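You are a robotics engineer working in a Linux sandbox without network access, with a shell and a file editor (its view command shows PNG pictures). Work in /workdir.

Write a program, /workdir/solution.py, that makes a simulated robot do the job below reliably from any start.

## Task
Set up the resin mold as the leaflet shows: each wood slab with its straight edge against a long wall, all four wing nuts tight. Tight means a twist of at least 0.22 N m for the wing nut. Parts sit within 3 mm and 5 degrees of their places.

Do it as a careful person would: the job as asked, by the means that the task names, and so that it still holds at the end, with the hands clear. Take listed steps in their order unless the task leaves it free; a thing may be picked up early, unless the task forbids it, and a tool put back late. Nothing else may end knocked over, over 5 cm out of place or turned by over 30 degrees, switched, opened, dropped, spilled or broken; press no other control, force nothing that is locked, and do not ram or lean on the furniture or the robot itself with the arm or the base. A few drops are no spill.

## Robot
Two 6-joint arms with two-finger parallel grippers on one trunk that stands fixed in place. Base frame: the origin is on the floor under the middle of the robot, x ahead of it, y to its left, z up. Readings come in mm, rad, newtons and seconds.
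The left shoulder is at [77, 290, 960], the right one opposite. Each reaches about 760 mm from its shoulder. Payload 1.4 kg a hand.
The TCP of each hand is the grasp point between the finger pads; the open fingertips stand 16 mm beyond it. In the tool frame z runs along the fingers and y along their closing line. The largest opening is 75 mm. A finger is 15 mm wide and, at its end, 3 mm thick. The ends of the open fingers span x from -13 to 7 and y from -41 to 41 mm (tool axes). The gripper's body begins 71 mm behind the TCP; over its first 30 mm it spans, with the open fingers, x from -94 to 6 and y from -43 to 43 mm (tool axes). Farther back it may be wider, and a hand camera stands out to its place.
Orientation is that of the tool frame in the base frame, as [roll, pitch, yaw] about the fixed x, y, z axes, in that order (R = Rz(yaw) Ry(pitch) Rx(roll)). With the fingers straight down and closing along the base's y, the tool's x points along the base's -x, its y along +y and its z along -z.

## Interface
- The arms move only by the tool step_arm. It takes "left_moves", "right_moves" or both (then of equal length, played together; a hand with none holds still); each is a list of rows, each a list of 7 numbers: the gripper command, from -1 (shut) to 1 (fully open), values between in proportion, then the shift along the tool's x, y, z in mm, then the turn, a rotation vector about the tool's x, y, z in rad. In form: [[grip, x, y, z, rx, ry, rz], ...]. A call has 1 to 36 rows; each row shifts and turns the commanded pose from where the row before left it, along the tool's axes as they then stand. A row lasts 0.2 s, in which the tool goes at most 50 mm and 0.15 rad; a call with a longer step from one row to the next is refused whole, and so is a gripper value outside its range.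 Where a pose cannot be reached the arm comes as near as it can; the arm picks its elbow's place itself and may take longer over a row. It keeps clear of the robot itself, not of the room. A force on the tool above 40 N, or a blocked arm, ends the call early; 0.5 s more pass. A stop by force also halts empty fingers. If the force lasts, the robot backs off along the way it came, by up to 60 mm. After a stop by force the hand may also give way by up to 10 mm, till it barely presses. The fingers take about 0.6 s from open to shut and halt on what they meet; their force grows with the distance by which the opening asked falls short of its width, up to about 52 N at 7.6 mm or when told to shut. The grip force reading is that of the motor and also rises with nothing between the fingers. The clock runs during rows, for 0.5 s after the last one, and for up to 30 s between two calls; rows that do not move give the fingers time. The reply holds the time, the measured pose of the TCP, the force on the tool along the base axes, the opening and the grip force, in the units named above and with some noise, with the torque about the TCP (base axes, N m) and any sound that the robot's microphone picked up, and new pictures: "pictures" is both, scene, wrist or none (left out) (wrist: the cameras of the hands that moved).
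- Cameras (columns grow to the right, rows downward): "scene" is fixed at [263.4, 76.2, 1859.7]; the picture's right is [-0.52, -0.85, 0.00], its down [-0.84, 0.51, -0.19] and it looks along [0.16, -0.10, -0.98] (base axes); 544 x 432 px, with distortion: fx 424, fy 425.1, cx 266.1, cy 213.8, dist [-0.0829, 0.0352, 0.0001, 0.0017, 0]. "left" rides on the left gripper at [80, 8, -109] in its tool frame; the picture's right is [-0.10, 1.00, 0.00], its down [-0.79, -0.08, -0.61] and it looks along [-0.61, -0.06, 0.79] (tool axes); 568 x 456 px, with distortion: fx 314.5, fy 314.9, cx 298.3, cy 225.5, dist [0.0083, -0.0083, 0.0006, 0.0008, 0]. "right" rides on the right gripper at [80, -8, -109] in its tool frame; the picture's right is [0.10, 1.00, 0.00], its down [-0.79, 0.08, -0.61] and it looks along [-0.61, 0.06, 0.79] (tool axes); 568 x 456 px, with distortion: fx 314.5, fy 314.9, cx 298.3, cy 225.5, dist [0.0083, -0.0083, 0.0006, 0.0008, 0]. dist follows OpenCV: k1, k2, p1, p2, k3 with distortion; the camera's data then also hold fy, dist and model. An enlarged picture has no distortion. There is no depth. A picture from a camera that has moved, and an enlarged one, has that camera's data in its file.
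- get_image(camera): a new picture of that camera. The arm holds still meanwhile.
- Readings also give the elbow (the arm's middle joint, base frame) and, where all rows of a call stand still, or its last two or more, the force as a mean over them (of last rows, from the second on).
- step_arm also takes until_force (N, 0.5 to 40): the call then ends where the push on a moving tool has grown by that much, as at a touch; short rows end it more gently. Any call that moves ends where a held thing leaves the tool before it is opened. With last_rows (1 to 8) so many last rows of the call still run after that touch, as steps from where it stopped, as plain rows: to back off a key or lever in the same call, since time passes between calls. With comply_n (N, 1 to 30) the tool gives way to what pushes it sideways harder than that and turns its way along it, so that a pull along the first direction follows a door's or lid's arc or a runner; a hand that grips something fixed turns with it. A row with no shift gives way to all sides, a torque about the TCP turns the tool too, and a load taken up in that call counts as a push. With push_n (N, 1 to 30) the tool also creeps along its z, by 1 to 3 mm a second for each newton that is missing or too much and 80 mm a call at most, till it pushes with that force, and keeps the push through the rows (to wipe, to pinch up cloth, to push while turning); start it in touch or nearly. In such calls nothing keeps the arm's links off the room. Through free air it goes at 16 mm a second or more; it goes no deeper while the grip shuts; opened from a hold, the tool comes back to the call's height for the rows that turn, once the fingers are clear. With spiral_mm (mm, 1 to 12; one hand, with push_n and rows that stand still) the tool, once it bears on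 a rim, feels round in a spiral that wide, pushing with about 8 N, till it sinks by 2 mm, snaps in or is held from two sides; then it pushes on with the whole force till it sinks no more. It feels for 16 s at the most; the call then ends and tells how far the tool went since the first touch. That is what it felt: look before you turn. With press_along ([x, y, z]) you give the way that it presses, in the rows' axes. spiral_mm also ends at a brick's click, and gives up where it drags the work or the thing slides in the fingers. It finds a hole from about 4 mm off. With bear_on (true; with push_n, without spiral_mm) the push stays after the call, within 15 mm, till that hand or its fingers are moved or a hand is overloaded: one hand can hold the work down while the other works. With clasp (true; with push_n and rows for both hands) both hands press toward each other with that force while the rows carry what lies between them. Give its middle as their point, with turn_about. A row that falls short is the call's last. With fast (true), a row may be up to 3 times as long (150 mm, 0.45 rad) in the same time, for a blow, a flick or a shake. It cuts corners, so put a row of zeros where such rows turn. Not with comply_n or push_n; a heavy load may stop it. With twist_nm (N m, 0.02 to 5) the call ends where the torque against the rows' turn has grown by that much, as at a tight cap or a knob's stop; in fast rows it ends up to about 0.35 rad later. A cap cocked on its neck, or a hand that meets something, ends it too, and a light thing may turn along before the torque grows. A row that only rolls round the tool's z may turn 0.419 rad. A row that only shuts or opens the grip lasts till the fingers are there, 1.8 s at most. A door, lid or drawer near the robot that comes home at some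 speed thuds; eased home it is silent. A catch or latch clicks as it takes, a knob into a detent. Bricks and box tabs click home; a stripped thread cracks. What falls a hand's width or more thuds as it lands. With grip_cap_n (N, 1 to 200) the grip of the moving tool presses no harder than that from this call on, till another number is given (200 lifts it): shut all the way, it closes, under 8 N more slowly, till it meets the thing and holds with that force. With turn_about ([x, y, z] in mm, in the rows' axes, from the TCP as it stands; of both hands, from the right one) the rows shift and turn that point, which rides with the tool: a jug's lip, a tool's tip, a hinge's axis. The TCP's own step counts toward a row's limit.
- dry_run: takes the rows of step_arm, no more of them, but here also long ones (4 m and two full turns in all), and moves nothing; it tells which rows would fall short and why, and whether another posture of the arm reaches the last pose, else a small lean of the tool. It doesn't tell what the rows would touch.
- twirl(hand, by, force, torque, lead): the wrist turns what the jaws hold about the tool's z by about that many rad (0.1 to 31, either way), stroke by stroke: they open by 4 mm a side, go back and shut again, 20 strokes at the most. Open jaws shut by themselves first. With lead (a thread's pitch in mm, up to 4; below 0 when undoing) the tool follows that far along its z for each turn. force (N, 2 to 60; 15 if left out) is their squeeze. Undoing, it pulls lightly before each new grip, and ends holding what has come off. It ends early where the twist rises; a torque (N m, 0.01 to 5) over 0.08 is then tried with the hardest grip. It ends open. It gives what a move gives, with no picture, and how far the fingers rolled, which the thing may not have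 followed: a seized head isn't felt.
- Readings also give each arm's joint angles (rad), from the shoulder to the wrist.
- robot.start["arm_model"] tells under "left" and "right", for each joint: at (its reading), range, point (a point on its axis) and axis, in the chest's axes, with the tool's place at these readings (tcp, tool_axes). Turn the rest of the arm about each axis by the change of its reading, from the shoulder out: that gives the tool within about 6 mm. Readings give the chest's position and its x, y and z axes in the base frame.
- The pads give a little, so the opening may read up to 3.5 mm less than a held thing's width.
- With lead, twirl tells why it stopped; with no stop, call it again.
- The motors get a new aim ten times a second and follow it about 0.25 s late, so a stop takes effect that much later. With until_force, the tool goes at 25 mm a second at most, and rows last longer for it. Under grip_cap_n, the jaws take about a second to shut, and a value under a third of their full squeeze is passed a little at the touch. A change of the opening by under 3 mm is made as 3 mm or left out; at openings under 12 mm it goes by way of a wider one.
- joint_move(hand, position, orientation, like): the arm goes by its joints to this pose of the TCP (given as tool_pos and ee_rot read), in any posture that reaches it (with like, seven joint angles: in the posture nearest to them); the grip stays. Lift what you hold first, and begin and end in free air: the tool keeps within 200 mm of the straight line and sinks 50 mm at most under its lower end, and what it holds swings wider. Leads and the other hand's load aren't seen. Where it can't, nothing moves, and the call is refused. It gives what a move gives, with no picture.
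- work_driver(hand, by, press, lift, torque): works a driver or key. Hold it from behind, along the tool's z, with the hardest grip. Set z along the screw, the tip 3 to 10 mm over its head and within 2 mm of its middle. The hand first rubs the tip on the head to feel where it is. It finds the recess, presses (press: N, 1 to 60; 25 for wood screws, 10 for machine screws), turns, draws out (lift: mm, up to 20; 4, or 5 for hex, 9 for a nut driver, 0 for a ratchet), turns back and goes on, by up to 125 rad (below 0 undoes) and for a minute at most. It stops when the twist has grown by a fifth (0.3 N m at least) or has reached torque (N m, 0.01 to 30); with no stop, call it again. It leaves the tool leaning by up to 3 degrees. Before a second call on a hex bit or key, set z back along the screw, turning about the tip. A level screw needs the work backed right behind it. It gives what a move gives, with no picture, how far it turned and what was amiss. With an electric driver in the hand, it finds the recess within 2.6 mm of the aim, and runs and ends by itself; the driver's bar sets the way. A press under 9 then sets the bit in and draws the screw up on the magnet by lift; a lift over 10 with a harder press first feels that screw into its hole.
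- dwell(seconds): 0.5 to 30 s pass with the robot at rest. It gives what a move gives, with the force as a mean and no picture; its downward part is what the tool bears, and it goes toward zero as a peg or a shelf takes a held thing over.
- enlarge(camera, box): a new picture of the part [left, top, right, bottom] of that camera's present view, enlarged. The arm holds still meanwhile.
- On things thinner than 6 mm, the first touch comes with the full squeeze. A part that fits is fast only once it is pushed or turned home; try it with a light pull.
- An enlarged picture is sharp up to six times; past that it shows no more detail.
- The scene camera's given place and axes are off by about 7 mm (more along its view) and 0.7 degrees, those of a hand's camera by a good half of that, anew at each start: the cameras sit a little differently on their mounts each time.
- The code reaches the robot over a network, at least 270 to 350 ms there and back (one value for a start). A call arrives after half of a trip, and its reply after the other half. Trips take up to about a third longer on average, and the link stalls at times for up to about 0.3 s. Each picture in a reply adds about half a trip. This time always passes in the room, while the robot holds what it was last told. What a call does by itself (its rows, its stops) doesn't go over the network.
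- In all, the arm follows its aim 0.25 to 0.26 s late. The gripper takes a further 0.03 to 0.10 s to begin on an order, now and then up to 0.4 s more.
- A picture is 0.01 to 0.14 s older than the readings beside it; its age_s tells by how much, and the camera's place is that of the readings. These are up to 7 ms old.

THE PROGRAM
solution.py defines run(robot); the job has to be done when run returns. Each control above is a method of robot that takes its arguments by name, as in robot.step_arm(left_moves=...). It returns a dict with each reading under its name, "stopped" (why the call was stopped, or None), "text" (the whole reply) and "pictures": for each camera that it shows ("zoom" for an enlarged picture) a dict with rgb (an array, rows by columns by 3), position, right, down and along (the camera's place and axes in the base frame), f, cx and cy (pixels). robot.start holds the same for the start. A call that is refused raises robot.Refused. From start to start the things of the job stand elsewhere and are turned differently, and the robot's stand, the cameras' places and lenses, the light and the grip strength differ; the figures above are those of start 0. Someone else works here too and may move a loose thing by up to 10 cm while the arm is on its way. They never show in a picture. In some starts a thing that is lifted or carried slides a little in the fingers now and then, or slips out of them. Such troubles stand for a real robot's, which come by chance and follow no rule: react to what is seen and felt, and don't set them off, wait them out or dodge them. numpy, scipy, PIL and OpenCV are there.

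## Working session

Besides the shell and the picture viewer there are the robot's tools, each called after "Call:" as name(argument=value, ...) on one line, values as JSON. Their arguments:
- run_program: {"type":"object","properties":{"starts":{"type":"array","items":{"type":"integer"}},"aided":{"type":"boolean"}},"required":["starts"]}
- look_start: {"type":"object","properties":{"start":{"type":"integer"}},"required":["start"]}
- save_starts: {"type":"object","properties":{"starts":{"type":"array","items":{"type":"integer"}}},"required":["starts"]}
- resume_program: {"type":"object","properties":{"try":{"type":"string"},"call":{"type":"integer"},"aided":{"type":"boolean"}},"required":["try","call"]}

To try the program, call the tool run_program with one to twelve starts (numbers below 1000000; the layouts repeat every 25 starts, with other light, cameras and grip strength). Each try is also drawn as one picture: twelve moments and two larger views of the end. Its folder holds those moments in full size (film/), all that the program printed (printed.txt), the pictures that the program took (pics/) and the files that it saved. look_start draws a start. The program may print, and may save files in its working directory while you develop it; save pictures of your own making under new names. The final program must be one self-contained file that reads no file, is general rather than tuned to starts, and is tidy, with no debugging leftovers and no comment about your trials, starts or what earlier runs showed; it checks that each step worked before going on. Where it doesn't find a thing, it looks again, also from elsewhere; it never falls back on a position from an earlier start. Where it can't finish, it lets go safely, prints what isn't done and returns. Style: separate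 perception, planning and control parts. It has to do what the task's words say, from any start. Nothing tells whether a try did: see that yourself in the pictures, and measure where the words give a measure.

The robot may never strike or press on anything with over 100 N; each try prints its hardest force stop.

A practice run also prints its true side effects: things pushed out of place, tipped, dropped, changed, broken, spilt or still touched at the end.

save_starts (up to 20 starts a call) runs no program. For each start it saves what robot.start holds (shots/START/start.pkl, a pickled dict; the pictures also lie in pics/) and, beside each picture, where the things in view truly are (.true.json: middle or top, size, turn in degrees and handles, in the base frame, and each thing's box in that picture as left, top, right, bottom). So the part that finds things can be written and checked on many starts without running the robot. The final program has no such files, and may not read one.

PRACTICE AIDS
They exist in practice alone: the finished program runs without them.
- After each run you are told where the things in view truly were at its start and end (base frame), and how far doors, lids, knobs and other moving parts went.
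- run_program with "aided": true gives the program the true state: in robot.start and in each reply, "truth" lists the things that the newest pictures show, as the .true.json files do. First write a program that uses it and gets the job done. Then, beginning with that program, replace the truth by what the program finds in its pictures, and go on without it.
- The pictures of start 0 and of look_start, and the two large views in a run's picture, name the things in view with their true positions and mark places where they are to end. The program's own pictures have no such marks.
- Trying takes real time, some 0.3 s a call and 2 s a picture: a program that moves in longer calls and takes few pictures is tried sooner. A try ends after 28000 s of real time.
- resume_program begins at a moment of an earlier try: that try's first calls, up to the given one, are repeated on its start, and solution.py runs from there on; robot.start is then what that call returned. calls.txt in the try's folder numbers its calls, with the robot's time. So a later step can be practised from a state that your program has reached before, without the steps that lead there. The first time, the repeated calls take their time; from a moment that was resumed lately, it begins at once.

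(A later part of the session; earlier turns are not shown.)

View /workdir/runs/065_start190/film.png

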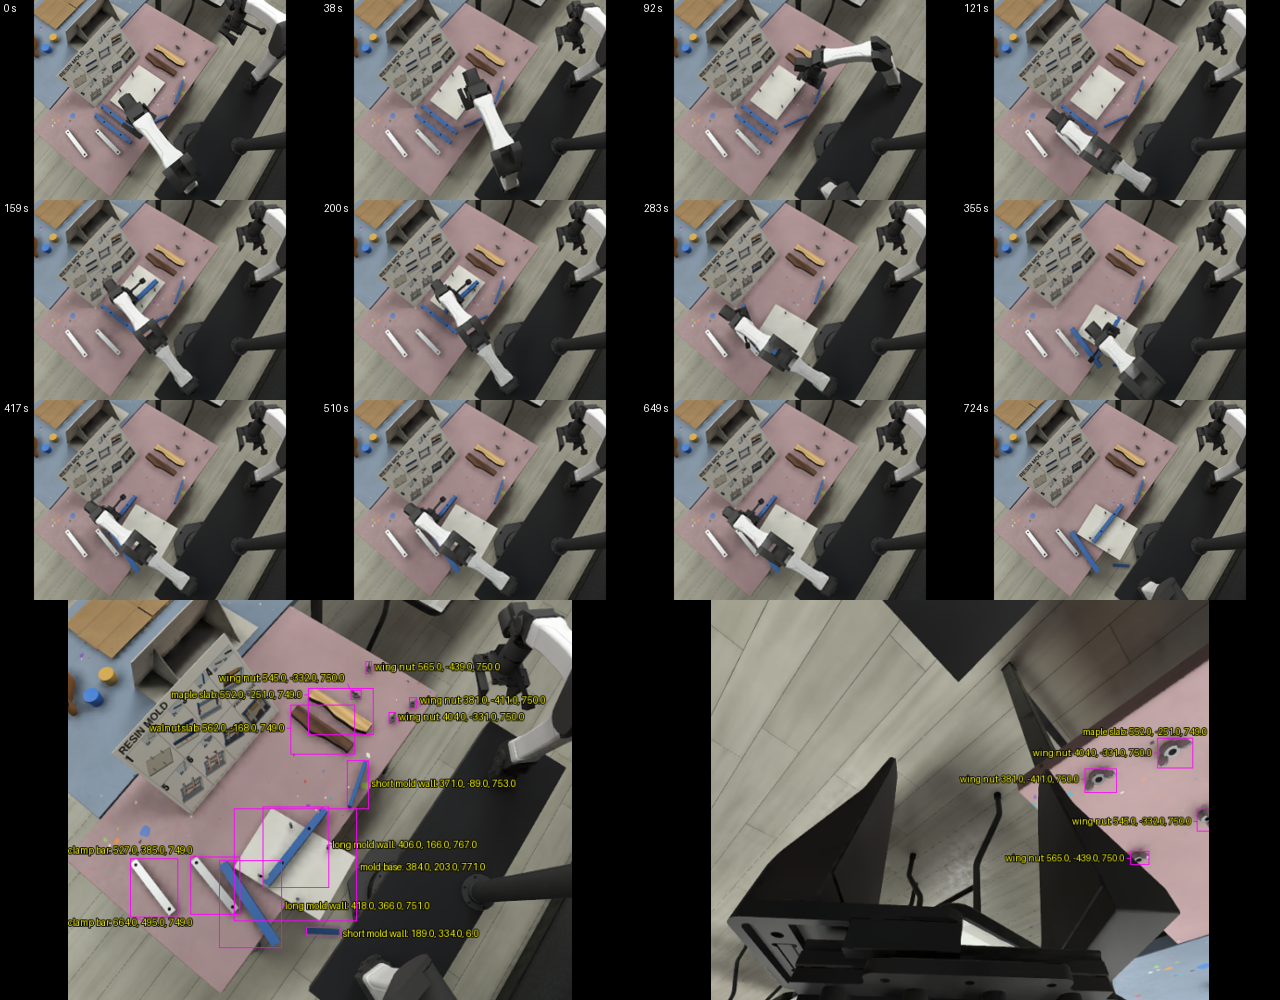

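```bash
cd /workdir && ls runs/065_start190 runs/065_start190/pics | head -80; cat dev/cp.py; cat src/h_handling.py
```

```text
runs/065_start190:
calls.txt
film
film.png
pics
printed.txt
solution.py

runs/065_start190/pics:
000_left.json
000_left.png
000_right.json
000_right.png
000_scene.json
000_scene.png
004_scene.json
004_scene.png
005_scene.json
005_scene.png
006_zoom.json
006_zoom.png
007_zoom.json
007_zoom.png
008_zoom.json
008_zoom.png
009_zoom.json
009_zoom.png
010_left.json
010_left.png
012_left.json
012_left.png
014_left.json
014_left.png
016_left.json
016_left.png
018_left.json
018_left.png
021_right.json
021_right.png
022_right.json
022_right.png
024_right.json
024_right.png
026_right.json
026_right.png
028_right.json
028_right.png
031_left.json
031_left.png
036_left.json
036_left.png
038_left.json
038_left.png
043_left.json
043_left.png
046_scene.json
046_scene.png
047_zoom.json
047_zoom.png
048_zoom.json
048_zoom.png
049_zoom.json
049_zoom.png
050_zoom.json
050_zoom.png
051_left.json
051_left.png
060_left.json
060_left.png
063_scene.json
063_scene.png
064_zoom.json
064_zoom.png
065_zoom.json
065_zoom.png
066_zoom.json
066_zoom.png
067_zoom.json
067_zoom.png
068_left.json
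# offline: load a checkpoint
exec(open('/workdir/dev/core.py').read())
import os;os.chdir('/tmp')
exec(open('/workdir/dev/dbg.py').read())
os.chdir('/workdir')
def load(run,cp): return Unpick(open('/workdir/runs/%s/cp_%s.pkl'%(run,cp),'rb')).load()[1]
def calls(run):
    f=open('/workdir/runs/%s/calls.pkl'%run,'rb');out=[]
    while True:
        try: out.append(pickle.load(f))
        except EOFError: return out
def decode(d): return {**d,'pictures':{c:{**p,'rgb':cv2.imdecode(p['rgb'],1)} for c,p in d.get('pictures',{}).items()}}
class Tape:
    Refused=KeyError
    def __init__(s,run,n,first=0): s.c=calls(run);s.i=n-first;s.start=decode(s.c[s.i][2])
    def __getattr__(s,name):
        def f(**k):
            s.i+=1;n,kk,d=s.c[s.i];assert n==name,(n,name);return decode(d)
        return f
def replay(run,cp,first=0):
    global LOGF
    os.chdir('/tmp');p='/workdir/runs/%s/cp_%s.pkl'%(run,cp);n=Unpick(open(p,'rb')).load()[0]
    return restore(Tape(run,n,first),p)
def marks(W,sight,v,k=4,bodies=None):
    im=cv2.resize(v.rgb.astype(np.uint8),None,fx=k,fy=k,interpolation=cv2.INTER_CUBIC);lens=sight.camera.pose
    zoom=v.focal[0]/sight.views[0].focal[0]
    for b in bodies or W.known():
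        e=find_edges(v,lens,b,W.blockers(sight,b),np.ceil(2.5*zoom))
        if e is None: continue
        P,ac,fo,me,w=e;px=v.project(apply(inv(lens)@b.pose,P));er=(px*ac).sum(1,keepdims=True)-fo
        ok=((abs(er)<.6+.5*zoom)&(me>.04)).any(1)
        for p,o in zip(px,ok): cv2.circle(im,(int(round(p[0]*k+(k-1)/2)),int(round(p[1]*k+(k-1)/2))),2,(0,255,0) if o else (255,0,0),-1)
    return im

# ======================================================================================
# Control: looking, taking, carrying and fitting
# ======================================================================================
IN_HAND = spread([1.5, 0.5, 1.5], [0.7, 2.0, 0.7])
CREEP = spread([0.8, 0.1, 0.8], [0.15, 1.0, 0.15])
SLIP = spread([10, 0.5, 6], [1, 8, 1])
PUSHED = on_plane(30, 8)
QUICK = dict(pace=46, turn_pace=0.143)
ROLLING = dict(fast=True, pace=15, turn_pace=0.3)
GENTLE, UNCAPPED = 6, 200  # N; a hard grip would shoot a lying nut away
THREAD_PITCH = 1.25
TIGHT = 0.6  # N m as read: well over the twist that is asked for, with the wrist's friction on top
ROUND_WINGS = 54.0  # the opening at which the fingers pass the wings


class Handler:
    """The skills that the job is made of."""

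    def __init__(self, robot):
        self.world = World()
        self.rig = Rig(robot, self.world)
        self.arms, self.base = self.rig.arms, self.world.base

    # ---- looking ----
    def look(self, arm, doubts=None, wide=False, close_up=None):
        """Updates the map from the hand's camera; looks once more if little agrees, as the arm may have swung."""
        world, doubts = self.world, dict(doubts or {})
        if arm.load is not None:
            world.belief.loosen(arm.load, CREEP)
            doubts[arm.load] = SLIP
        before = world.belief.save()
        for again in (False, True):
            if again:
                world.belief.restore(before)
                self.rig.call("dwell", seconds=0.5)
            sight = self.rig.hand_sight(arm, close_up)
            if not arm.fingers_seen and arm.load is None and arm.opening > 40:
                arm.calibrate_camera(sight)
                before = world.belief.save()
            world.update(sight, doubts, wide)
            log_look(self, arm, sight)
            seen, share = world.agreement()
            if share > 0.6 or seen < 30:
                break
        if share > 0.5 and arm.load is None:
            missing = world.drop_missing(sight)
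            if missing: log('  MISSING', [b.shape.name for b in missing])
            world.discover(sight, {body.shape for body in missing})
        return sight

    def survey(self):
        """Parks the arms and searches the scene camera's pictures for what is lost."""
        world, rig = self.world, self.rig
        for arm in self.arms:
            self.park(arm)
        if world.outline is None:
            world.find_outline(rig.scene_sight())
        area = np.array([(x, y, world.level + 10) for x in range(230, 800, 20) for y in range(-560, 740, 20)])
        sight = rig.scene_sight(area[world.on_table(area) > 25])
        if world.known():
            world.update(sight, {self.base: PUSHED})
            world.drop_missing(sight)
        world.discover(sight)
        world.refine(sight)
        log('survey', 'lost', [b.shape.name for b in world.lost()])
        return sight

    def search(self, shape):
        """Looks for a lost part: with the scene camera, then all over the table with those of the hands."""
        count = len(self.world.lost(shape))
        for body in self.world.lost(shape):
            body.fallen = True
        self.survey()
        for arm in self.arms:
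            for tool in lookouts(arm.hand):
                if len(self.world.lost(shape)) < count:
                    return
                arm.order = FULL_OPENING
                self.go_over(arm, tool, 0)
                self.world.discover(self.look(arm), [shape], least=0.62)

    def calibrate(self):
        """Looks at the parts from several postures of each arm, which tells how its readings are off."""
        centre = self.base.pose[:3, 3]
        for arm in self.arms:
            for count, (back, aside, height, lean, roll) in enumerate(
                    [(170, 40, 220, 12, 0), (170, 270, 220, 10, 0), (130, 170, 140, 5, 75), (150, 120, 140, 5, -75),
                     (120, 20, 130, 22, 20)]):
                point = centre + [-back, SIDE[arm.name] * aside, height]
                tool = drawn_in(arm.hand, hanging(arm.hand, point, rad(lean), rad(roll)))
                arm.travel([arm.hand.joints_for(tool)], look=True, **QUICK)
                sight = self.look(arm, wide=count < 2)
                if count < 2:
                    self.world.discover(sight)
            self.park(arm)

    # ---- moving ----
    def park(self, arm):
        if not arm.parked:
            tool = parking_pose(arm.hand, self.rig.scene_camera.pose[:3, 3])
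            arm.travel(route(self.world, arm, tool), **QUICK)
            arm.parked = True

    def go_over(self, arm, tool, least):
        """Brings the hand, clear of everything, to at least so many mm over a pose."""
        for other in self.arms:
            if other is not arm:
                self.park(other)
        above = hover(arm.hand, Relief(self.world), arm.points(), tool, least)
        if above is None:
            raise Mishap("there is no room over the place")
        arm.travel(route(self.world, arm, above), look=True, **({} if arm.load else QUICK))

    def rise(self, arm, least=30):
        """Lifts the hand till it is clear of everything."""
        start = arm.pose
        aboves = [hover(arm.hand, Relief(self.world), arm.points(), start, least),
                  *(drawn_in(arm.hand, raised(start, height)) for height in (90, 60, 30)), raised(start, 30)]
        above = next(above for above in aboves if above is not None)
        arm.move(raised(start, 0.6 * (above - start)[2, 3]), above, pace=20, look=True)

    def lower(self, arm, tool, height):
        """Brings the fingertips down from so high over a pose, between things."""
        over = raised(tool, height)
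        arm.move(over, pace=20)
        arm.settle(over, 1.5, 3.0, 2)
        log('  over', deg6(arm.miss(over)))
        if norm(arm.miss(over)[:2]) > 7:
            raise Mishap("the fingers did not get over their place")
        arm.move(tool, pace=10, learn=0)
        if arm.miss(tool)[2] < -2.5:
            arm.move(raised(tool, max(-4, arm.miss(tool)[2] / 2)), pace=10, learn=0)
        log('  lower', deg6(arm.miss(tool)))
        if arm.miss(tool)[2] < -5:
            raise Mishap("the fingers did not get down")

    # ---- taking and letting go ----
    def sight_part(self, arm, body, tool, opening):
        """Looks at a part from over a pose of the tool, and returns that pose as the part is then seen."""
        world, shape, expected, arm.order = self.world, body.shape, body.pose, opening
        self.go_over(arm, tool, 40)
        watched, nut = self.base if body.parent is self.base else body, shape.kind is NUT
        world.belief.loosen(watched, on_plane(2, 2))
        sight = self.look(arm, {watched: PUSHED}, close_up=body.pose[:3, 3] if nut else None)
        least = (0.75 + 0.1 * (shape.kind in SLAB_PLACES)) if body.fallen else 0.68 if nut else 0.5
        maybe_other = shape is LONG_WALL and norm((body.pose - expected)[:3, 3]) > 15  # it may face the other way
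        if watched is body and body.parent is not None and (maybe_other or not world.confirms(body, least)):
            world.find_again(sight, body)
        moved = difference(body.pose, expected)
        if body.parent is None or body.shape is not shape or norm(moved[:3]) > 15 or norm(moved[3:]) > 0.3:
            raise Mishap(f"the {shape.name} is not where it was")
        tool = body.pose @ inv(expected) @ tool
        if norm((arm.hand.pose_at(arm.hand.joints_for(tool)) - tool)[:3, 3]) > 1.5:
            raise Mishap(f"the {shape.name} lies beyond the reach of this grasp")
        return tool

    def grip(self, arm, body, grasp, frame):
        """Shuts the fingers on a part that is at the frame."""
        arm.set_opening(0, grip_cap_n=GENTLE if body.shape in LYING[NUT] else UNCAPPED)
        log('  shut', arm.opening, grasp.width, deg6(difference(grasp.tool, pose(DOWN)))[3:])
        if not grasp.spans[0] < arm.opening < grasp.spans[1]:
            raise Mishap(f"the fingers did not close on the {body.shape.name}")
        local = inv(grasp.tool)
        local = nudged(local, difference(inv(arm.pose) @ frame, local) * [1, 0, 1, 0, 1, 0])
        self.world.attach(body, arm.hand, local, IN_HAND)
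        arm.load, body.shape = body, grasp.shape

    def take(self, arm, body, grasp):
        tool = self.sight_part(arm, body, body.pose @ grasp.tool, grasp.opening)
        try:
            self.lower(arm, tool, body.shape.top)
            if body.shape in LYING[NUT] and grasp.exact:
                arm.press([tool], (0, 0, -2.5), pace=4)  # one wing is so low that the fingertips must touch the table
            self.grip(arm, body, grasp, body.pose)
        except Mishap:
            self.world.lose(body, fallen=True)
            raise
        self.rise(arm)
        self.check_load(arm)
        log('  held', deg6(difference(body.state, inv(grasp.tool))))

    def check_load(self, arm, doubts=None):
        if arm.opening < 1.2:
            raise Mishap(f"the {arm.load.shape.name} slipped from the fingers")
        self.look(arm, doubts)

    def let_go(self, arm, opening):
        arm.relax()
        arm.set_opening(opening, grip_cap_n=UNCAPPED)
        arm.load = None

    def set_down(self, arm, place):
        body = arm.load
        self.go_over(arm, arm.carrying(place), 20)
        self.check_load(arm)
        arm.move(arm.carrying(raised(place, 5)), pace=15)
        for force in (2, 4):
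            arm.press([arm.carrying(place)], (0, 0, -force), pace=4)
            if (body.pose - place)[2, 3] < 2.5:
                break
        log('  down', deg6(difference(body.pose, place)))
        frame, nut = body.pose, body.shape.kind is NUT
        self.let_go(arm, 52 if nut else arm.opening + 16)
        self.world.lay(body, frame, 2, 1.5)
        self.rise(arm)
        sight = self.look(arm, {body: on_plane(6, 4)}, close_up=frame[:3, 3] if nut and body.fallen else None)
        if nut and body.parent is not None and not self.world.confirms(body, 0.75):
            self.world.find_again(sight, body)

    def tip_up(self, arm, place):
        """Lets go of a lying nut in a pose from which it comes to rest more upright."""
        nut = arm.load
        self.world.attach(nut, arm.hand, inv(arm.pose) @ nut.upright_pose, 2 * IN_HAND)
        place, nut.shape = place @ nut.shape.upright, NUT
        self.set_down(arm, place)

    def back_off(self, arm, opening):
        self.let_go(arm, opening)
        arm.move(slid(arm.pose, z=-60), pace=20)

    def hand_over(self, giver, place):
        """Passes a lying part to the other hand, which sets it on the table a quarter turn more upright."""
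        body, taker = giver.load, next(arm for arm in self.arms if arm is not giver)
        self.go_over(giver, giver.carrying(place), 0)
        self.check_load(giver)
        grasp = plan_handover(giver, taker)
        if grasp is None:
            raise Mishap(f"the other hand cannot take the {body.shape.name}")
        tool, taker.order = body.upright_pose @ grasp.tool, grasp.opening
        taker.travel(route(self.world, taker, slid(tool, z=-70)))
        try:
            taker.move(slid(tool, z=-35), pace=20)
            taker.move(tool, pace=10, learn=0)
            log('  meet', deg6(taker.miss(tool)), grasp.tool[0, 3])
            self.grip(taker, body, grasp, body.upright_pose)
        except Mishap:
            self.back_off(taker, grasp.opening)
            self.park(taker)
            raise
        self.world.belief.loosen(body, 2 * IN_HAND)
        self.back_off(giver, giver.opening + 10)
        self.park(giver)
        self.put_away(taker)
        if body.shape.righted is None:
            self.world.lose(body)  # which way round it stands has to be seen anew

    def rake(self, body):
        """Pulls a part that is out of reach nearer."""
        plan = plan_rake(self.world, self.arms, body)
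        if plan is None:
            self.world.lose(body, fallen=True)
            raise Mishap(f"the {body.shape.name} is out of reach")
        arm, start, end = plan
        way = (end - start)[:3, 3]
        start = self.sight_part(arm, body, start, 50)
        self.lower(arm, start, body.shape.top)
        arm.press([shifted(start, way * share) for share in np.linspace(0.1, 1, 10)], way / norm(way), pace=12)
        moved = (arm.pose - start)[:3, 3] * [1, 1, 0]
        arm.move(shifted(arm.pose, -way / norm(way) * (6 + body.shape.height)), pace=15, learn=0)
        self.world.lay(body, shifted(body.pose, moved * max(0, 1 - 10 / norm(moved))), 12, 10)
        self.rise(arm, 60)
        self.look(arm, {body: PUSHED})
        log('  raked', moved, body.support)

    def put_away(self, arm):
        """Sets what the hand holds down on the nearest free piece of table."""
        relief, fingers = Relief(self.world), hand_points(round(min(FULL_OPENING, arm.opening + 16)))
        proud = np.clip(1.5 - apply(inv(arm.load.state), fingers)[:, 2].min(), 0, 8)  # the fingertips may stand out
        places = [raised(place, proud) for place in free_places(self.world, relief, arm.load.shape)]

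        def cost(place):
            way = difference(place, arm.load.pose) * np.repeat([0.01, 1], 3)
            return strain(arm.hand, arm.carrying(place)) + norm(way) + 2 * peril(self.world, [place[:3, 3]])[0]

        place = cheapest((cost(place), place) for place in places
                         if relief.clearance(apply(arm.carrying(place), fingers), 4) > 1)
        if place is None:
            raise Mishap(f"there is no place to put the {arm.load.shape.name} down")
        self.set_down(arm, place)

    def shed(self, arm):
        """Lets go, just over the free table, of a part that could not be set down on its underside."""
        body, relief = arm.load, Relief(self.world)
        tools = [place @ grasps(body.shape)[0].tool for place in free_places(self.world, relief, body.shape)]
        tool = cheapest((strain(arm.hand, tool) + norm((tool - arm.pose)[:3, 3]) / 100
                         - min(self.world.on_table([tool[:3, 3]])[0], 120) / 30, tool) for tool in tools)
        tool = raised(tool, 8 - relief.clearance(apply(tool, arm.points()), 4))
        self.go_over(arm, tool, 20)
        arm.move(tool, pace=10)
        self.let_go(arm, FULL_OPENING)
        self.world.lose(body, fallen=True)
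        self.rise(arm, 50)

    def free_hands(self):
        """After a mishap: puts down what is still held, and lifts the hands clear."""
        for arm in self.arms:
            if arm.load is not None:
                arm.set_opening(0)
            if arm.load is not None and arm.opening < 1.2:
                log('  ALERT dropped', arm.load.shape.name, arm.load.pose[:3, 3])
                self.world.lose(arm.load, fallen=True)
                arm.load = None
            if arm.load is not None:
                arm.relax()
                self.rise(arm, 15)
                try:
                    self.put_away(arm)
                finally:
                    if arm.load is not None:
                        self.shed(arm)
            elif not arm.parked:
                self.let_go(arm, min(FULL_OPENING, arm.opening + 8))
                self.rise(arm, 0)

    # ---- fitting ----
    def offset(self, body, local):
        """How a part lies against a place on the base, in the place's axes."""
        return difference(inv(self.base.pose @ local) @ body.pose, np.eye(4))

    def line_up(self, arm, local, height):
        """Brings what the hand holds to just over a place on the base, by sight."""
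        self.go_over(arm, arm.carrying(self.base.pose @ local), height + 12)
        self.world.belief.loosen(self.base, on_plane(1, 0.5))
        self.check_load(arm, {self.base: PUSHED})
        if not self.world.confirms(self.base, 0.5):
            raise Mishap("the base is not where it was")
        for _ in range(4):
            arm.move(arm.carrying(self.base.pose @ raised(local, height)), pace=10, learn=0.5, look=True)
            self.check_load(arm)
            off = self.offset(arm.load, raised(local, height))
            log('  line', deg6(off))
            if norm(off[:2]) < 1.4 and abs(off[2]) < 3 and norm(off[3:]) < 0.012:
                break

    def work_in(self, arm, local, entry, force=2.5):
        """Bears lightly on the rim and circles ever wider till the part sinks in.

        The aim makes up for any drift, and leads a part that goes between others toward its end that has dipped in.
        """
        place, bias = self.base.pose @ raised(local, entry), np.zeros(6)
        angles = np.linspace(0, 4 * np.pi, 13)
        circling = np.c_[np.cos(angles), np.sin(angles), np.zeros((13, 3)), rad(0.3) * np.sin(1.5 * angles)]
        circling *= np.minimum(1, 3 * np.sin(angles / 4))[:, None]
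        for radius in (1.5, 2, 2.5, 3, 3.5, 4, 5):
            twists = bias + radius * circling - [0, 0, 3, 0, 0, 0]
            arm.press([arm.carrying(nudged(place, twist)) for twist in twists], (0, 0, -force))
            off = difference(arm.load.pose, place)
            log('  work', deg6(self.offset(arm.load, raised(local, entry))))
            if off[2] < (-3.5 if arm.load.shape is NUT else -5):
                return True
            bias -= off * [1, 1, 0, 0, 0, 0.5]
            if not arm.load.shape.holes:
                bias[:2] -= np.clip(200 * arm.load.pose[2, 0], -2.5, 2.5) * arm.load.pose[:2, 0]
        return False

    def push_home(self, arm, local):
        body, place = arm.load, self.base.pose @ local
        for force in (2, 5, 8):
            heights = [*np.arange(self.offset(body, local)[2] - 3, 0, -4), 0, 0, 0]
            wiggling = [place @ flat(0, 0, z, 0.006 * (-1) ** i) for i, z in enumerate(heights)]
            arm.press([arm.carrying(frame) for frame in wiggling], (0, 0, -force))
            log('  home', deg6(self.offset(body, local)))
            if self.offset(body, local)[2] < 2.5:
                return True
        return False

    def insert(self, arm, local, entry):
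        """Brings what the hand holds into its place, which it enters from so many mm above."""
        for _ in range(2):
            self.line_up(arm, local, entry + 4)
            if self.work_in(arm, local, entry) and (arm.load.shape is NUT or self.push_home(arm, local)):
                return
            arm.relax()
            self.rise(arm, 10)
        raise Mishap(f"the {arm.load.shape.name} did not go in")

    def leave_mounted(self, arm, local, opening):
        world, body = self.world, arm.load
        self.let_go(arm, opening)
        play = on_plane(2, 1) if body.shape in SLAB_PLACES else on_plane(0.5, 0.3)
        for other in world.mounted():
            world.belief.loosen(other, on_plane(0.25, 0.1))
        world.attach(body, self.base, local, play)
        world.belief.loosen(self.base, on_plane(1.5, 0.5))
        self.rise(arm)
        sight = self.look(arm, {self.base: on_plane(6, 3)} | ({body: 3 * play} if body.shape in SLAB_PLACES else {}))
        log('  mounted', body.shape.name, deg6(self.offset(body, local)), body.seen, body.support, world.facing(sight, body))
        astray = body.seen > 40 and body.support < 0.35
        if body.shape is LONG_WALL and not astray:
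            astray = (world.facing(sight, body) or world.facing(self.survey(), body)) < 0
        if astray:
            world.lose(body, fallen=True)
            raise Mishap(f"the {body.shape.name} is not in its place")

    def nudge(self, slab, x):
        """Pushes a slab against its wall with the shut fingers."""
        plan = plan_nudge(self.world, self.arms, slab, x)
        if plan is None:
            raise Mishap(f"there is no room beside the {slab.shape.name}")
        arm, start, end = plan
        way = (end - start)[:3, 3]
        start = self.sight_part(arm, slab, start, 0)
        self.lower(arm, start, WALL_HEIGHT)
        arm.press([shifted(start, way * share) for share in (0.2, 0.4, 0.6, 0.8, 0.9, 1, 1)], 2.5 * way / norm(way))
        log('  nudge', deg6(arm.miss(shifted(start, way))))
        arm.press([shifted(start, way - 9 * way / norm(way))], pace=8)
        self.world.attach(slab, self.base, slid(SLAB_PLACES[slab.shape], 0, 1, 0), on_plane(2.5, 1.2))
        self.world.belief.loosen(self.base, on_plane(1.5, 0.5))
        self.rise(arm, 50)
        self.look(arm, {slab: on_plane(6, 2)})
        log('  nudged', deg6(self.offset(slab, SLAB_PLACES[slab.shape])), slab.seen, slab.support)

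    def tow(self, goal, slack=6.0):
        """Slides the base over the table to within slack mm of the goal, holding a part that is mounted on it."""
        world, base = self.world, self.base
        plan = plan_tow(world, self.arms, goal)
        if plan is None:
            raise Mishap("the base is out of reach")
        arm, handle, grasp = plan
        self.lower(arm, self.sight_part(arm, handle, handle.pose @ grasp.tool, grasp.opening), handle.shape.top)
        arm.set_opening(0)
        grip, effort = inv(base.pose) @ arm.pose, 3.0 + len(world.mounted()) / 2
        try:
            for _ in range(14):
                start, end = arm.pose, goal @ grip
                way = (end - start)[:3, 3] * [1, 1, 0]
                log('  tow', way[:2], effort, deg6(arm.miss(end))[2:])
                if norm(way) < slack:
                    break
                start, share = raised(start, (end - start)[2, 3]), min(1, 60 / norm(way))
                arm.press([blend(start, end, share * i / 8) for i in range(1, 9)], effort * way / norm(way), pace=15)
                lag = (blend(start, end, share) - arm.pose)[:3, 3] @ way / norm(way)
                effort = np.clip(effort + 0.12 * lag, 2, 25)
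        finally:
            world.lay(base, arm.pose @ inv(grip), 5, 2)
        self.let_go(arm, grasp.width + 10)
        self.rise(arm)
        self.look(arm, {base: PUSHED}, wide=True)
        log('  towed', deg6(difference(base.pose, goal)))

    # ---- screwing ----
    def round_hub(self, nut, yaw):
        """The tool's pose round the hub of a nut that is on its stud, at a yaw in the base's axes."""
        x, y, z = nut.state[:3, 3]
        return self.base.pose @ flat(x, y, max(z, BAR_TOP) + NUT.tip_height + FINGERTIP, yaw) @ pose(DOWN)

    def tool_yaw(self, arm, middle):
        return middle + wrap(yaw_of(inv(self.base.pose) @ arm.pose @ pose(DOWN)) - middle)

    def along_wings(self, nut, middle):
        """The yaw at which a stroke round the middle one starts, with the fingers along the wings."""
        return middle + 0.3 + wrap(yaw_of(nut.state) - middle - 0.3, np.pi)

    def stroke(self, arm, nut, middle):
        """Grips the hub and turns it to a quarter turn past the middle yaw; tells whether the nut came tight."""
        first, last, bearing = self.tool_yaw(arm, middle), middle - np.pi / 2, (0, 0, -1.5)
        speed = ROLLING if nut.state[2, 3] > BAR_TOP + 1.2 else dict(pace=15, turn_pace=0.14)
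        yaws = np.linspace(first, last, 2 + int(abs(first - last) / 0.27))
        arm.press([self.round_hub(nut, yaw) for yaw in yaws[1:]], bearing, opening=0, twist_nm=0.3, **speed)
        if not 10 < arm.opening < 24:
            raise Mishap("the fingers are not on the nut's hub")
        yaw = self.tool_yaw(arm, middle)
        while yaw > last + 0.1 and arm.twist < TIGHT:
            yaw = max(last, yaw - 0.18)
            arm.press([self.round_hub(nut, yaw)], bearing, turn_pace=0.1)
            log('    twist', np.degrees(yaw - self.tool_yaw(arm, middle)), arm.twist * 100)
        turn = self.tool_yaw(arm, middle) - first
        nut.state = nut.state @ flat(0, 0, THREAD_PITCH * turn / (2 * np.pi), turn)
        log('  stroke', nut.state[2, 3] - BAR_TOP, np.degrees(turn), arm.opening, deg6(arm.miss(self.round_hub(nut, yaw)))[:3], arm.twist * 100)
        return arm.twist >= TIGHT

    def screw(self, arm, nut, middle):
        """Runs the nut between the fingers down its stud in half turns, till it is tight."""
        for count in range(30):
            if self.stroke(arm, nut, middle):
                return
            look, yaws = count % 4 == 0, np.linspace(self.tool_yaw(arm, middle), self.along_wings(nut, middle), 10)
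            arm.travel([arm.hand.joints_for(self.round_hub(nut, yaw)) for yaw in yaws[1:]], opening=ROUND_WINGS,
                       look=look, fast=True, pace=20, turn_pace=0.41)
            if look:
                self.watch_nut(arm, nut)
            start = self.round_hub(nut, self.along_wings(nut, middle))
            arm.settle(start, 2.0, 1.5, 2, turn=0.1)
            if norm(arm.miss(start)[:3]) > 6:
                raise Mishap("the fingers did not get back round the nut")
        raise Mishap("the nut does not come tight")

    def watch_nut(self, arm, nut):
        """Sees how the wings of a nut on its stud stand, and how far down it is."""
        world = self.world
        world.belief.loosen(self.base, on_plane(0.5, 0.2))
        sight = self.look(arm, {self.base: on_plane(8, 3)}, close_up=nut.pose[:3, 3])
        world.align_wings(sight, nut)
        world.belief.loosen(nut, spread([0, 0, 0.7], [0, 0, 5]))
        world.refine(sight, (4, 2.5))
        log('  nut seen', nut.state[2, 3] - BAR_TOP, nut.seen, nut.support)
```

```bash
cd /workdir && cat src/i_job.py
```

```text
# ======================================================================================
# The job
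# ======================================================================================
SLAB_GAP = 14.0  # room for a finger between a slab and its wall
ENTRY = {LONG_WALL: STUD_TOP - PLATE_TOP, SHORT_WALL: WALL_HEIGHT, WALNUT: WALL_HEIGHT, MAPLE: WALL_HEIGHT,
         BAR: STUD_TOP - PLATE_TOP - WALL_HEIGHT, NUT: STUD_TOP - BAR_TOP}
MOST_TRIES = 12


class Job(Handler):
    """The leaflet's steps in their order."""

    def __init__(self, robot):
        super().__init__(robot)
        self.home, self.done, self.trouble = None, 0, None

    def steps(self):
        yield "finding the parts", self.explore
        yield "the near long wall", functools.partial(self.mount, LONG_WALL, NEAR_WALL)
        yield "the far long wall", functools.partial(self.mount, LONG_WALL, FAR_WALL)
        for place in SHORT_WALL_PLACES:
            yield "a short wall", functools.partial(self.mount, SHORT_WALL, place)
        for shape, place in SLAB_PLACES.items():
            yield f"the {shape.name}", functools.partial(self.mount, shape, slid(place, 0, SLAB_GAP, 0))
            yield f"the {shape.name} against its wall", functools.partial(self.close_gap, shape)
        for place in BAR_PLACES:
            yield "a clamp bar", functools.partial(self.mount, BAR, place)
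        for place in NUT_PLACES:
            yield "a wing nut", functools.partial(self.fasten, place)
        yield "putting the mold back", lambda: self.move_base(self.home, 26)

    def explore(self):
        sight = self.survey()
        if self.base.parent is None:
            self.search(BASE)
        if self.base.parent is None:
            raise Mishap("the base was not found")
        self.calibrate()
        self.world.find_outline(sight)
        self.world.find_leaflet(sight)
        self.home = self.base.pose

    # ---- making room ----
    def berth(self):
        """Where the base is to be while parts are fitted."""
        berth = near_berth(self.world, self.base.pose[1, 3])
        return self.base.pose if berth is None else berth

    def move_base(self, goal, slack=14.0):
        """Slides the base to within slack mm of the goal, once nothing lies in its way."""
        for _ in range(8):
            if apart(goal, self.base.pose) < slack:
                return
            if self.world.lost():
                self.survey()
            zone = swept_zone(self.base.pose, goal)
            in_the_way = in_zone(self.world, zone)
            if in_the_way:
                self.carry_off(in_the_way, zone)
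            else:
                self.tow(goal, 0.43 * slack)
        raise Mishap("the base did not get to its place")

    def carry_off(self, bodies, zone):
        plan = self.pick(bodies, [], [zone])
        if plan is not None:
            self.set_down(plan.arm, plan.place)

    def make_way(self, body):
        """Does something about a part that no hand can take: moves what is too near it, or pulls it nearer."""
        world, zone = self.world, surround(body.shape, body.pose, 45)
        for other in in_zone(world, zone):
            if (other is not body and holds(self.arms, Relief(world, [other]), body.pose, grasps(body.shape))
                    and plan_transfer(world, self.arms, other, [], [zone])):
                return self.carry_off([other], zone)
        boxed_in = holds(self.arms, Relief(world, world.group(self.base)), body.pose, grasps(body.shape))
        berth = plan_retreat(world, self.arms, body) if boxed_in else None
        return self.rake(body) if berth is None else self.tow(berth)

    # ---- the steps ----
    def pick(self, bodies, goals, zones, arms=None):
        """Takes the part that is best carried toward a goal and returns the plan; else makes way and returns None."""
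        plans = [plan_transfer(self.world, self.arms, body, goals, zones, arms) for body in bodies]
        plan = cheapest([(plan.cost, plan) for plan in plans if plan])
        if plan is not None:
            log('plan', plan.body.shape.name, plan.arm.name, plan.final, plan.cost, plan.body.pose[:2, 3], plan.place[:2, 3])
            plan.grasp.cost += 2  # if it fails, others come first
            self.take(plan.arm, plan.body, plan.grasp)
            plan.grasp.cost -= 2
        elif any(holds(self.arms, Relief(self.world), body.pose, grasps(body.shape)) for body in bodies):
            raise Mishap(f"there is no room to put the {bodies[0].shape.name} down")
        else:
            self.make_way(min(bodies, key=lambda body: body.pose[0, 3]))
        return plan

    def locate(self, shape):
        """Looks for what is lost; all over for a part that fell, and for one of this shape if no other is at hand."""
        world = self.world
        if world.lost():
            self.survey()
        for kind in KIT:
            if any(body.fallen or (kind is shape and not world.loose(shape)) for body in world.lost(kind)):
                self.search(kind)
        if not world.loose(shape):
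            raise Mishap(f"no loose {shape.name} was found")

    def stand_up(self, body, zone):
        """Does the next thing that gets a lying part back on its underside."""
        nut, giver = body.shape.kind is NUT, self.arms[int(body.pose[1, 3] < 0)]
        goals = tipped_up(self.world, body, [zone]) if nut else meeting_poses(self.world, giver, body.shape)
        plan = self.pick([body], goals, [zone], None if nut else [giver])
        if plan is not None:
            finish = self.set_down if not plan.final else self.tip_up if nut else self.hand_over
            finish(plan.arm, plan.place)

    def fetch(self, shape, places, arms=None):
        """Gets a part into a hand that can bring it to one of the places on the base; returns the plan and which."""
        for _ in range(8):
            self.locate(shape)
            zone, goals = swept_zone(self.base.pose, self.berth()), [self.base.pose @ place for place in places]
            on_the_mold = in_zone(self.world, surround(BASE, self.base.pose, -4))
            upright = [body for body in self.world.loose(shape) if body.shape is shape]
            if on_the_mold:
                self.carry_off(on_the_mold, zone)
            elif not upright:
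                self.stand_up(self.world.loose(shape)[0], zone)
            elif (plan := self.pick(upright, goals, [zone], arms)) is not None:
                if plan.final:
                    return plan, next(place for place, goal in zip(places, goals) if goal is plan.place)
                self.set_down(plan.arm, plan.place)
        raise Mishap(f"no way was found to bring a {shape.name}")

    def mount(self, shape, place):
        if self.world.mounted(LONG_WALL) and norm(difference(self.berth(), self.base.pose) * [1, 0, 0, 0, 0, 100]) > 40:
            self.move_base(self.berth())
        plan, local = self.fetch(shape, [place @ flat(0, 0, 0, turn) for turn in np.arange(0, 6, shape.period)])
        self.insert(plan.arm, local, ENTRY[shape])
        self.leave_mounted(plan.arm, local, release_opening(plan.grasp))

    def close_gap(self, shape):
        slab, x = self.world.mounted(shape)[0], 0.0
        for _ in range(4):
            self.nudge(slab, x)
            off = self.offset(slab, SLAB_PLACES[shape])
            if off[1] + abs(off[5]) * shape.length / 2 < 1.6:
                return
            x = 40 * np.sign(off[5]) * (abs(off[5]) > 0.004)
        raise Mishap(f"the {shape.name} does not lie against its wall")

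    def fasten(self, place):
        """Puts a nut on the stud unless one is there, and turns it till it is tight."""
        if screwing_strain(self.arms, self.base.pose) > 1.3:
            self.move_base(screwing_berth(self.world, self.arms))
        stud = self.base.pose @ place
        arm = min(self.arms, key=lambda arm: plan_strokes(arm.hand, stud)[0])
        middle = plan_strokes(arm.hand, stud)[1]
        nut = next((nut for nut in self.world.mounted(NUT) if norm(self.offset(nut, place)[:2]) < 20), None)
        if nut is None:
            nut = self.start_nut(arm, place, middle + np.pi / 2)
        else:
            arm.order = ROUND_WINGS
            self.go_over(arm, self.round_hub(nut, middle), 30)
            self.watch_nut(arm, nut)
            if nut.support < 0.5:
                self.world.lose(nut)
                raise Mishap("the nut is no longer on its stud")
            self.lower(arm, self.round_hub(nut, self.along_wings(nut, middle)), NUT.top + 5)
        self.screw(arm, nut, middle)
        self.let_go(arm, ROUND_WINGS)
        self.rise(arm)
        self.watch_nut(arm, nut)
        if self.offset(nut, place)[2] > 2.5:
            raise Mishap("the nut is not down on its bar")

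    def start_nut(self, arm, place, yaw):
        """Brings a nut onto the stud's tip, with the tool at this yaw, and keeps hold of it."""
        nut = self.fetch(NUT, [place @ flat(0, 0, 0, yaw + turn) for turn in (0, np.pi)], [arm])[0].body
        local = place @ flat(0, 0, 0, yaw + yaw_of(pose(DOWN) @ nut.state))
        self.insert(arm, local, ENTRY[NUT])
        on_tip = raised(local, self.offset(nut, local)[2])
        self.world.attach(nut, self.base, on_tip, spread([0.2, 0.2, 0.7], [0.3, 0.3, 3]))
        arm.load = None
        return nut

    def persist(self, step):
        """Tries a step till it works; tells whether it did."""
        for attempt in range(MOST_TRIES):
            try:
                if attempt:
                    self.free_hands()
                step()
                return True
            except Exception as trouble:  # whatever it was, the next try begins from free hands
                self.trouble = trouble
                log('MISHAP', trouble if isinstance(trouble, Mishap) else traceback.format_exc())
        return False

    def withdraw(self):
        self.free_hands()
        for arm in self.arms:
            self.park(arm)

    def work(self):
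        steps = list(self.steps())
        while self.done < len(steps):
            checkpoint(self, '%02d' % self.done); log('STEP', self.done, steps[self.done][0])
            if not self.persist(steps[self.done][1]):
                print(f"Not done, as {self.trouble}:", ", ".join(name for name, _ in steps[self.done:]))
                break
            self.done += 1
        if not self.persist(self.withdraw):
            print(f"Not done, as {self.trouble}: drawing the hands back")


def run(robot):
    Job(robot).work()
```

```bash
cd /workdir && ls runs/065_start190/pics/*.png | sed 's/.*\///' | tr '\n' ' '; cat dev/mon.py; ls runs/065_start190/film
```

```text
000_left.png 000_right.png 000_scene.png 004_scene.png 005_scene.png 006_zoom.png 007_zoom.png 008_zoom.png 009_zoom.png 010_left.png 012_left.png 014_left.png 016_left.png 018_left.png 021_right.png 022_right.png 024_right.png 026_right.png 028_right.png 031_left.png 036_left.png 038_left.png 043_left.png 046_scene.png 047_zoom.png 048_zoom.png 049_zoom.png 050_zoom.png 051_left.png 060_left.png 063_scene.png 064_zoom.png 065_zoom.png 066_zoom.png 067_zoom.png 068_left.png 077_left.png 078_left.png 081_left.png 083_left.png 084_left.png 088_left.png 090_left.png 091_left.png 095_left.png 099_left.png 101_scene.png 102_zoom.png 103_zoom.png 104_zoom.png 105_zoom.png 106_left.png 109_left.png 116_left.png 117_left.png 118_left.png 120_left.png 121_left.png 122_left.png 129_left.png 130_left.png 131_left.png 132_left.png 133_left.png 134_left.png 141_left.png 144_left.png 146_left.png 151_left.png 154_scene.png 155_zoom.png 156_zoom.png 157_zoom.png 158_zoom.png 159_left.png 162_left.png 170_left.png 172_scene.png 173_zoom.png 174_zoom.png 175_zoom.png 176_zoom.png 177_left.png 180_left.png 188_left.png 190_scene.png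 191_zoom.png 192_zoom.png 193_zoom.png 194_zoom.png 195_left.png 198_left.png 206_left.png 208_scene.png 209_zoom.png 210_zoom.png 211_zoom.png 212_zoom.png 213_left.png 216_left.png 222_left.png 224_scene.png 225_zoom.png 226_zoom.png 227_zoom.png 228_zoom.png 229_left.png 231_left.png 238_left.png 240_scene.png 241_zoom.png 242_zoom.png 243_zoom.png 244_zoom.png 245_left.png 247_left.png 254_left.png 255_left.png 256_left.png 257_left.png 258_left.png 259_left.png 266_left.png 267_left.png 268_left.png 269_left.png 270_left.png 271_left.png 276_left.png 278_left.png 281_left.png import sys,cv2,numpy as np
# mon.py out cols scale files...
out,cols,sc=sys.argv[1],int(sys.argv[2]),float(sys.argv[3])
ims=[]
for f in sys.argv[4:]:
    im=cv2.imread(f); im=cv2.resize(im,None,fx=sc,fy=sc,interpolation=cv2.INTER_AREA if sc<1 else cv2.INTER_CUBIC)
    cv2.putText(im,f.split('/')[-1][:-4],(4,14),0,0.45,(0,255,255),1); ims.append(im)
H=max(i.shape[0] for i in ims);W=max(i.shape[1] for i in ims)
ims=[np.pad(i,((0,H-i.shape[0]),(0,W-i.shape[1]),(0,0))) for i in ims]
while len(ims)%cols: ims.append(np.zeros((H,W,3),np.uint8))
cv2.imwrite('/workdir/view/'+out+'.png',np.vstack([np.hstack(ims[i:i+cols]) for i in range(0,len(ims),cols)]))
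00_0s.png
01_38s.png
02_92s.png
03_121s.png
04_159s.png
05_200s.png
06_283s.png
07_355s.png
08_417s.png
09_510s.png
10_649s.png
11_724s.png
```

```bash
cd /workdir && P=runs/065_start190/pics; python dev/mon.py f190 4 0.7 $P/036_left.png $P/038_left.png $P/043_left.png $P/046_scene.png $P/051_left.png $P/060_left.png $P/063_scene.png $P/068_left.png $P/077_left.png $P/078_left.png $P/081_left.png $P/083_left.png $P/084_left.png $P/088_left.png $P/090_left.png $P/091_left.png
```

```text
(no output)
```

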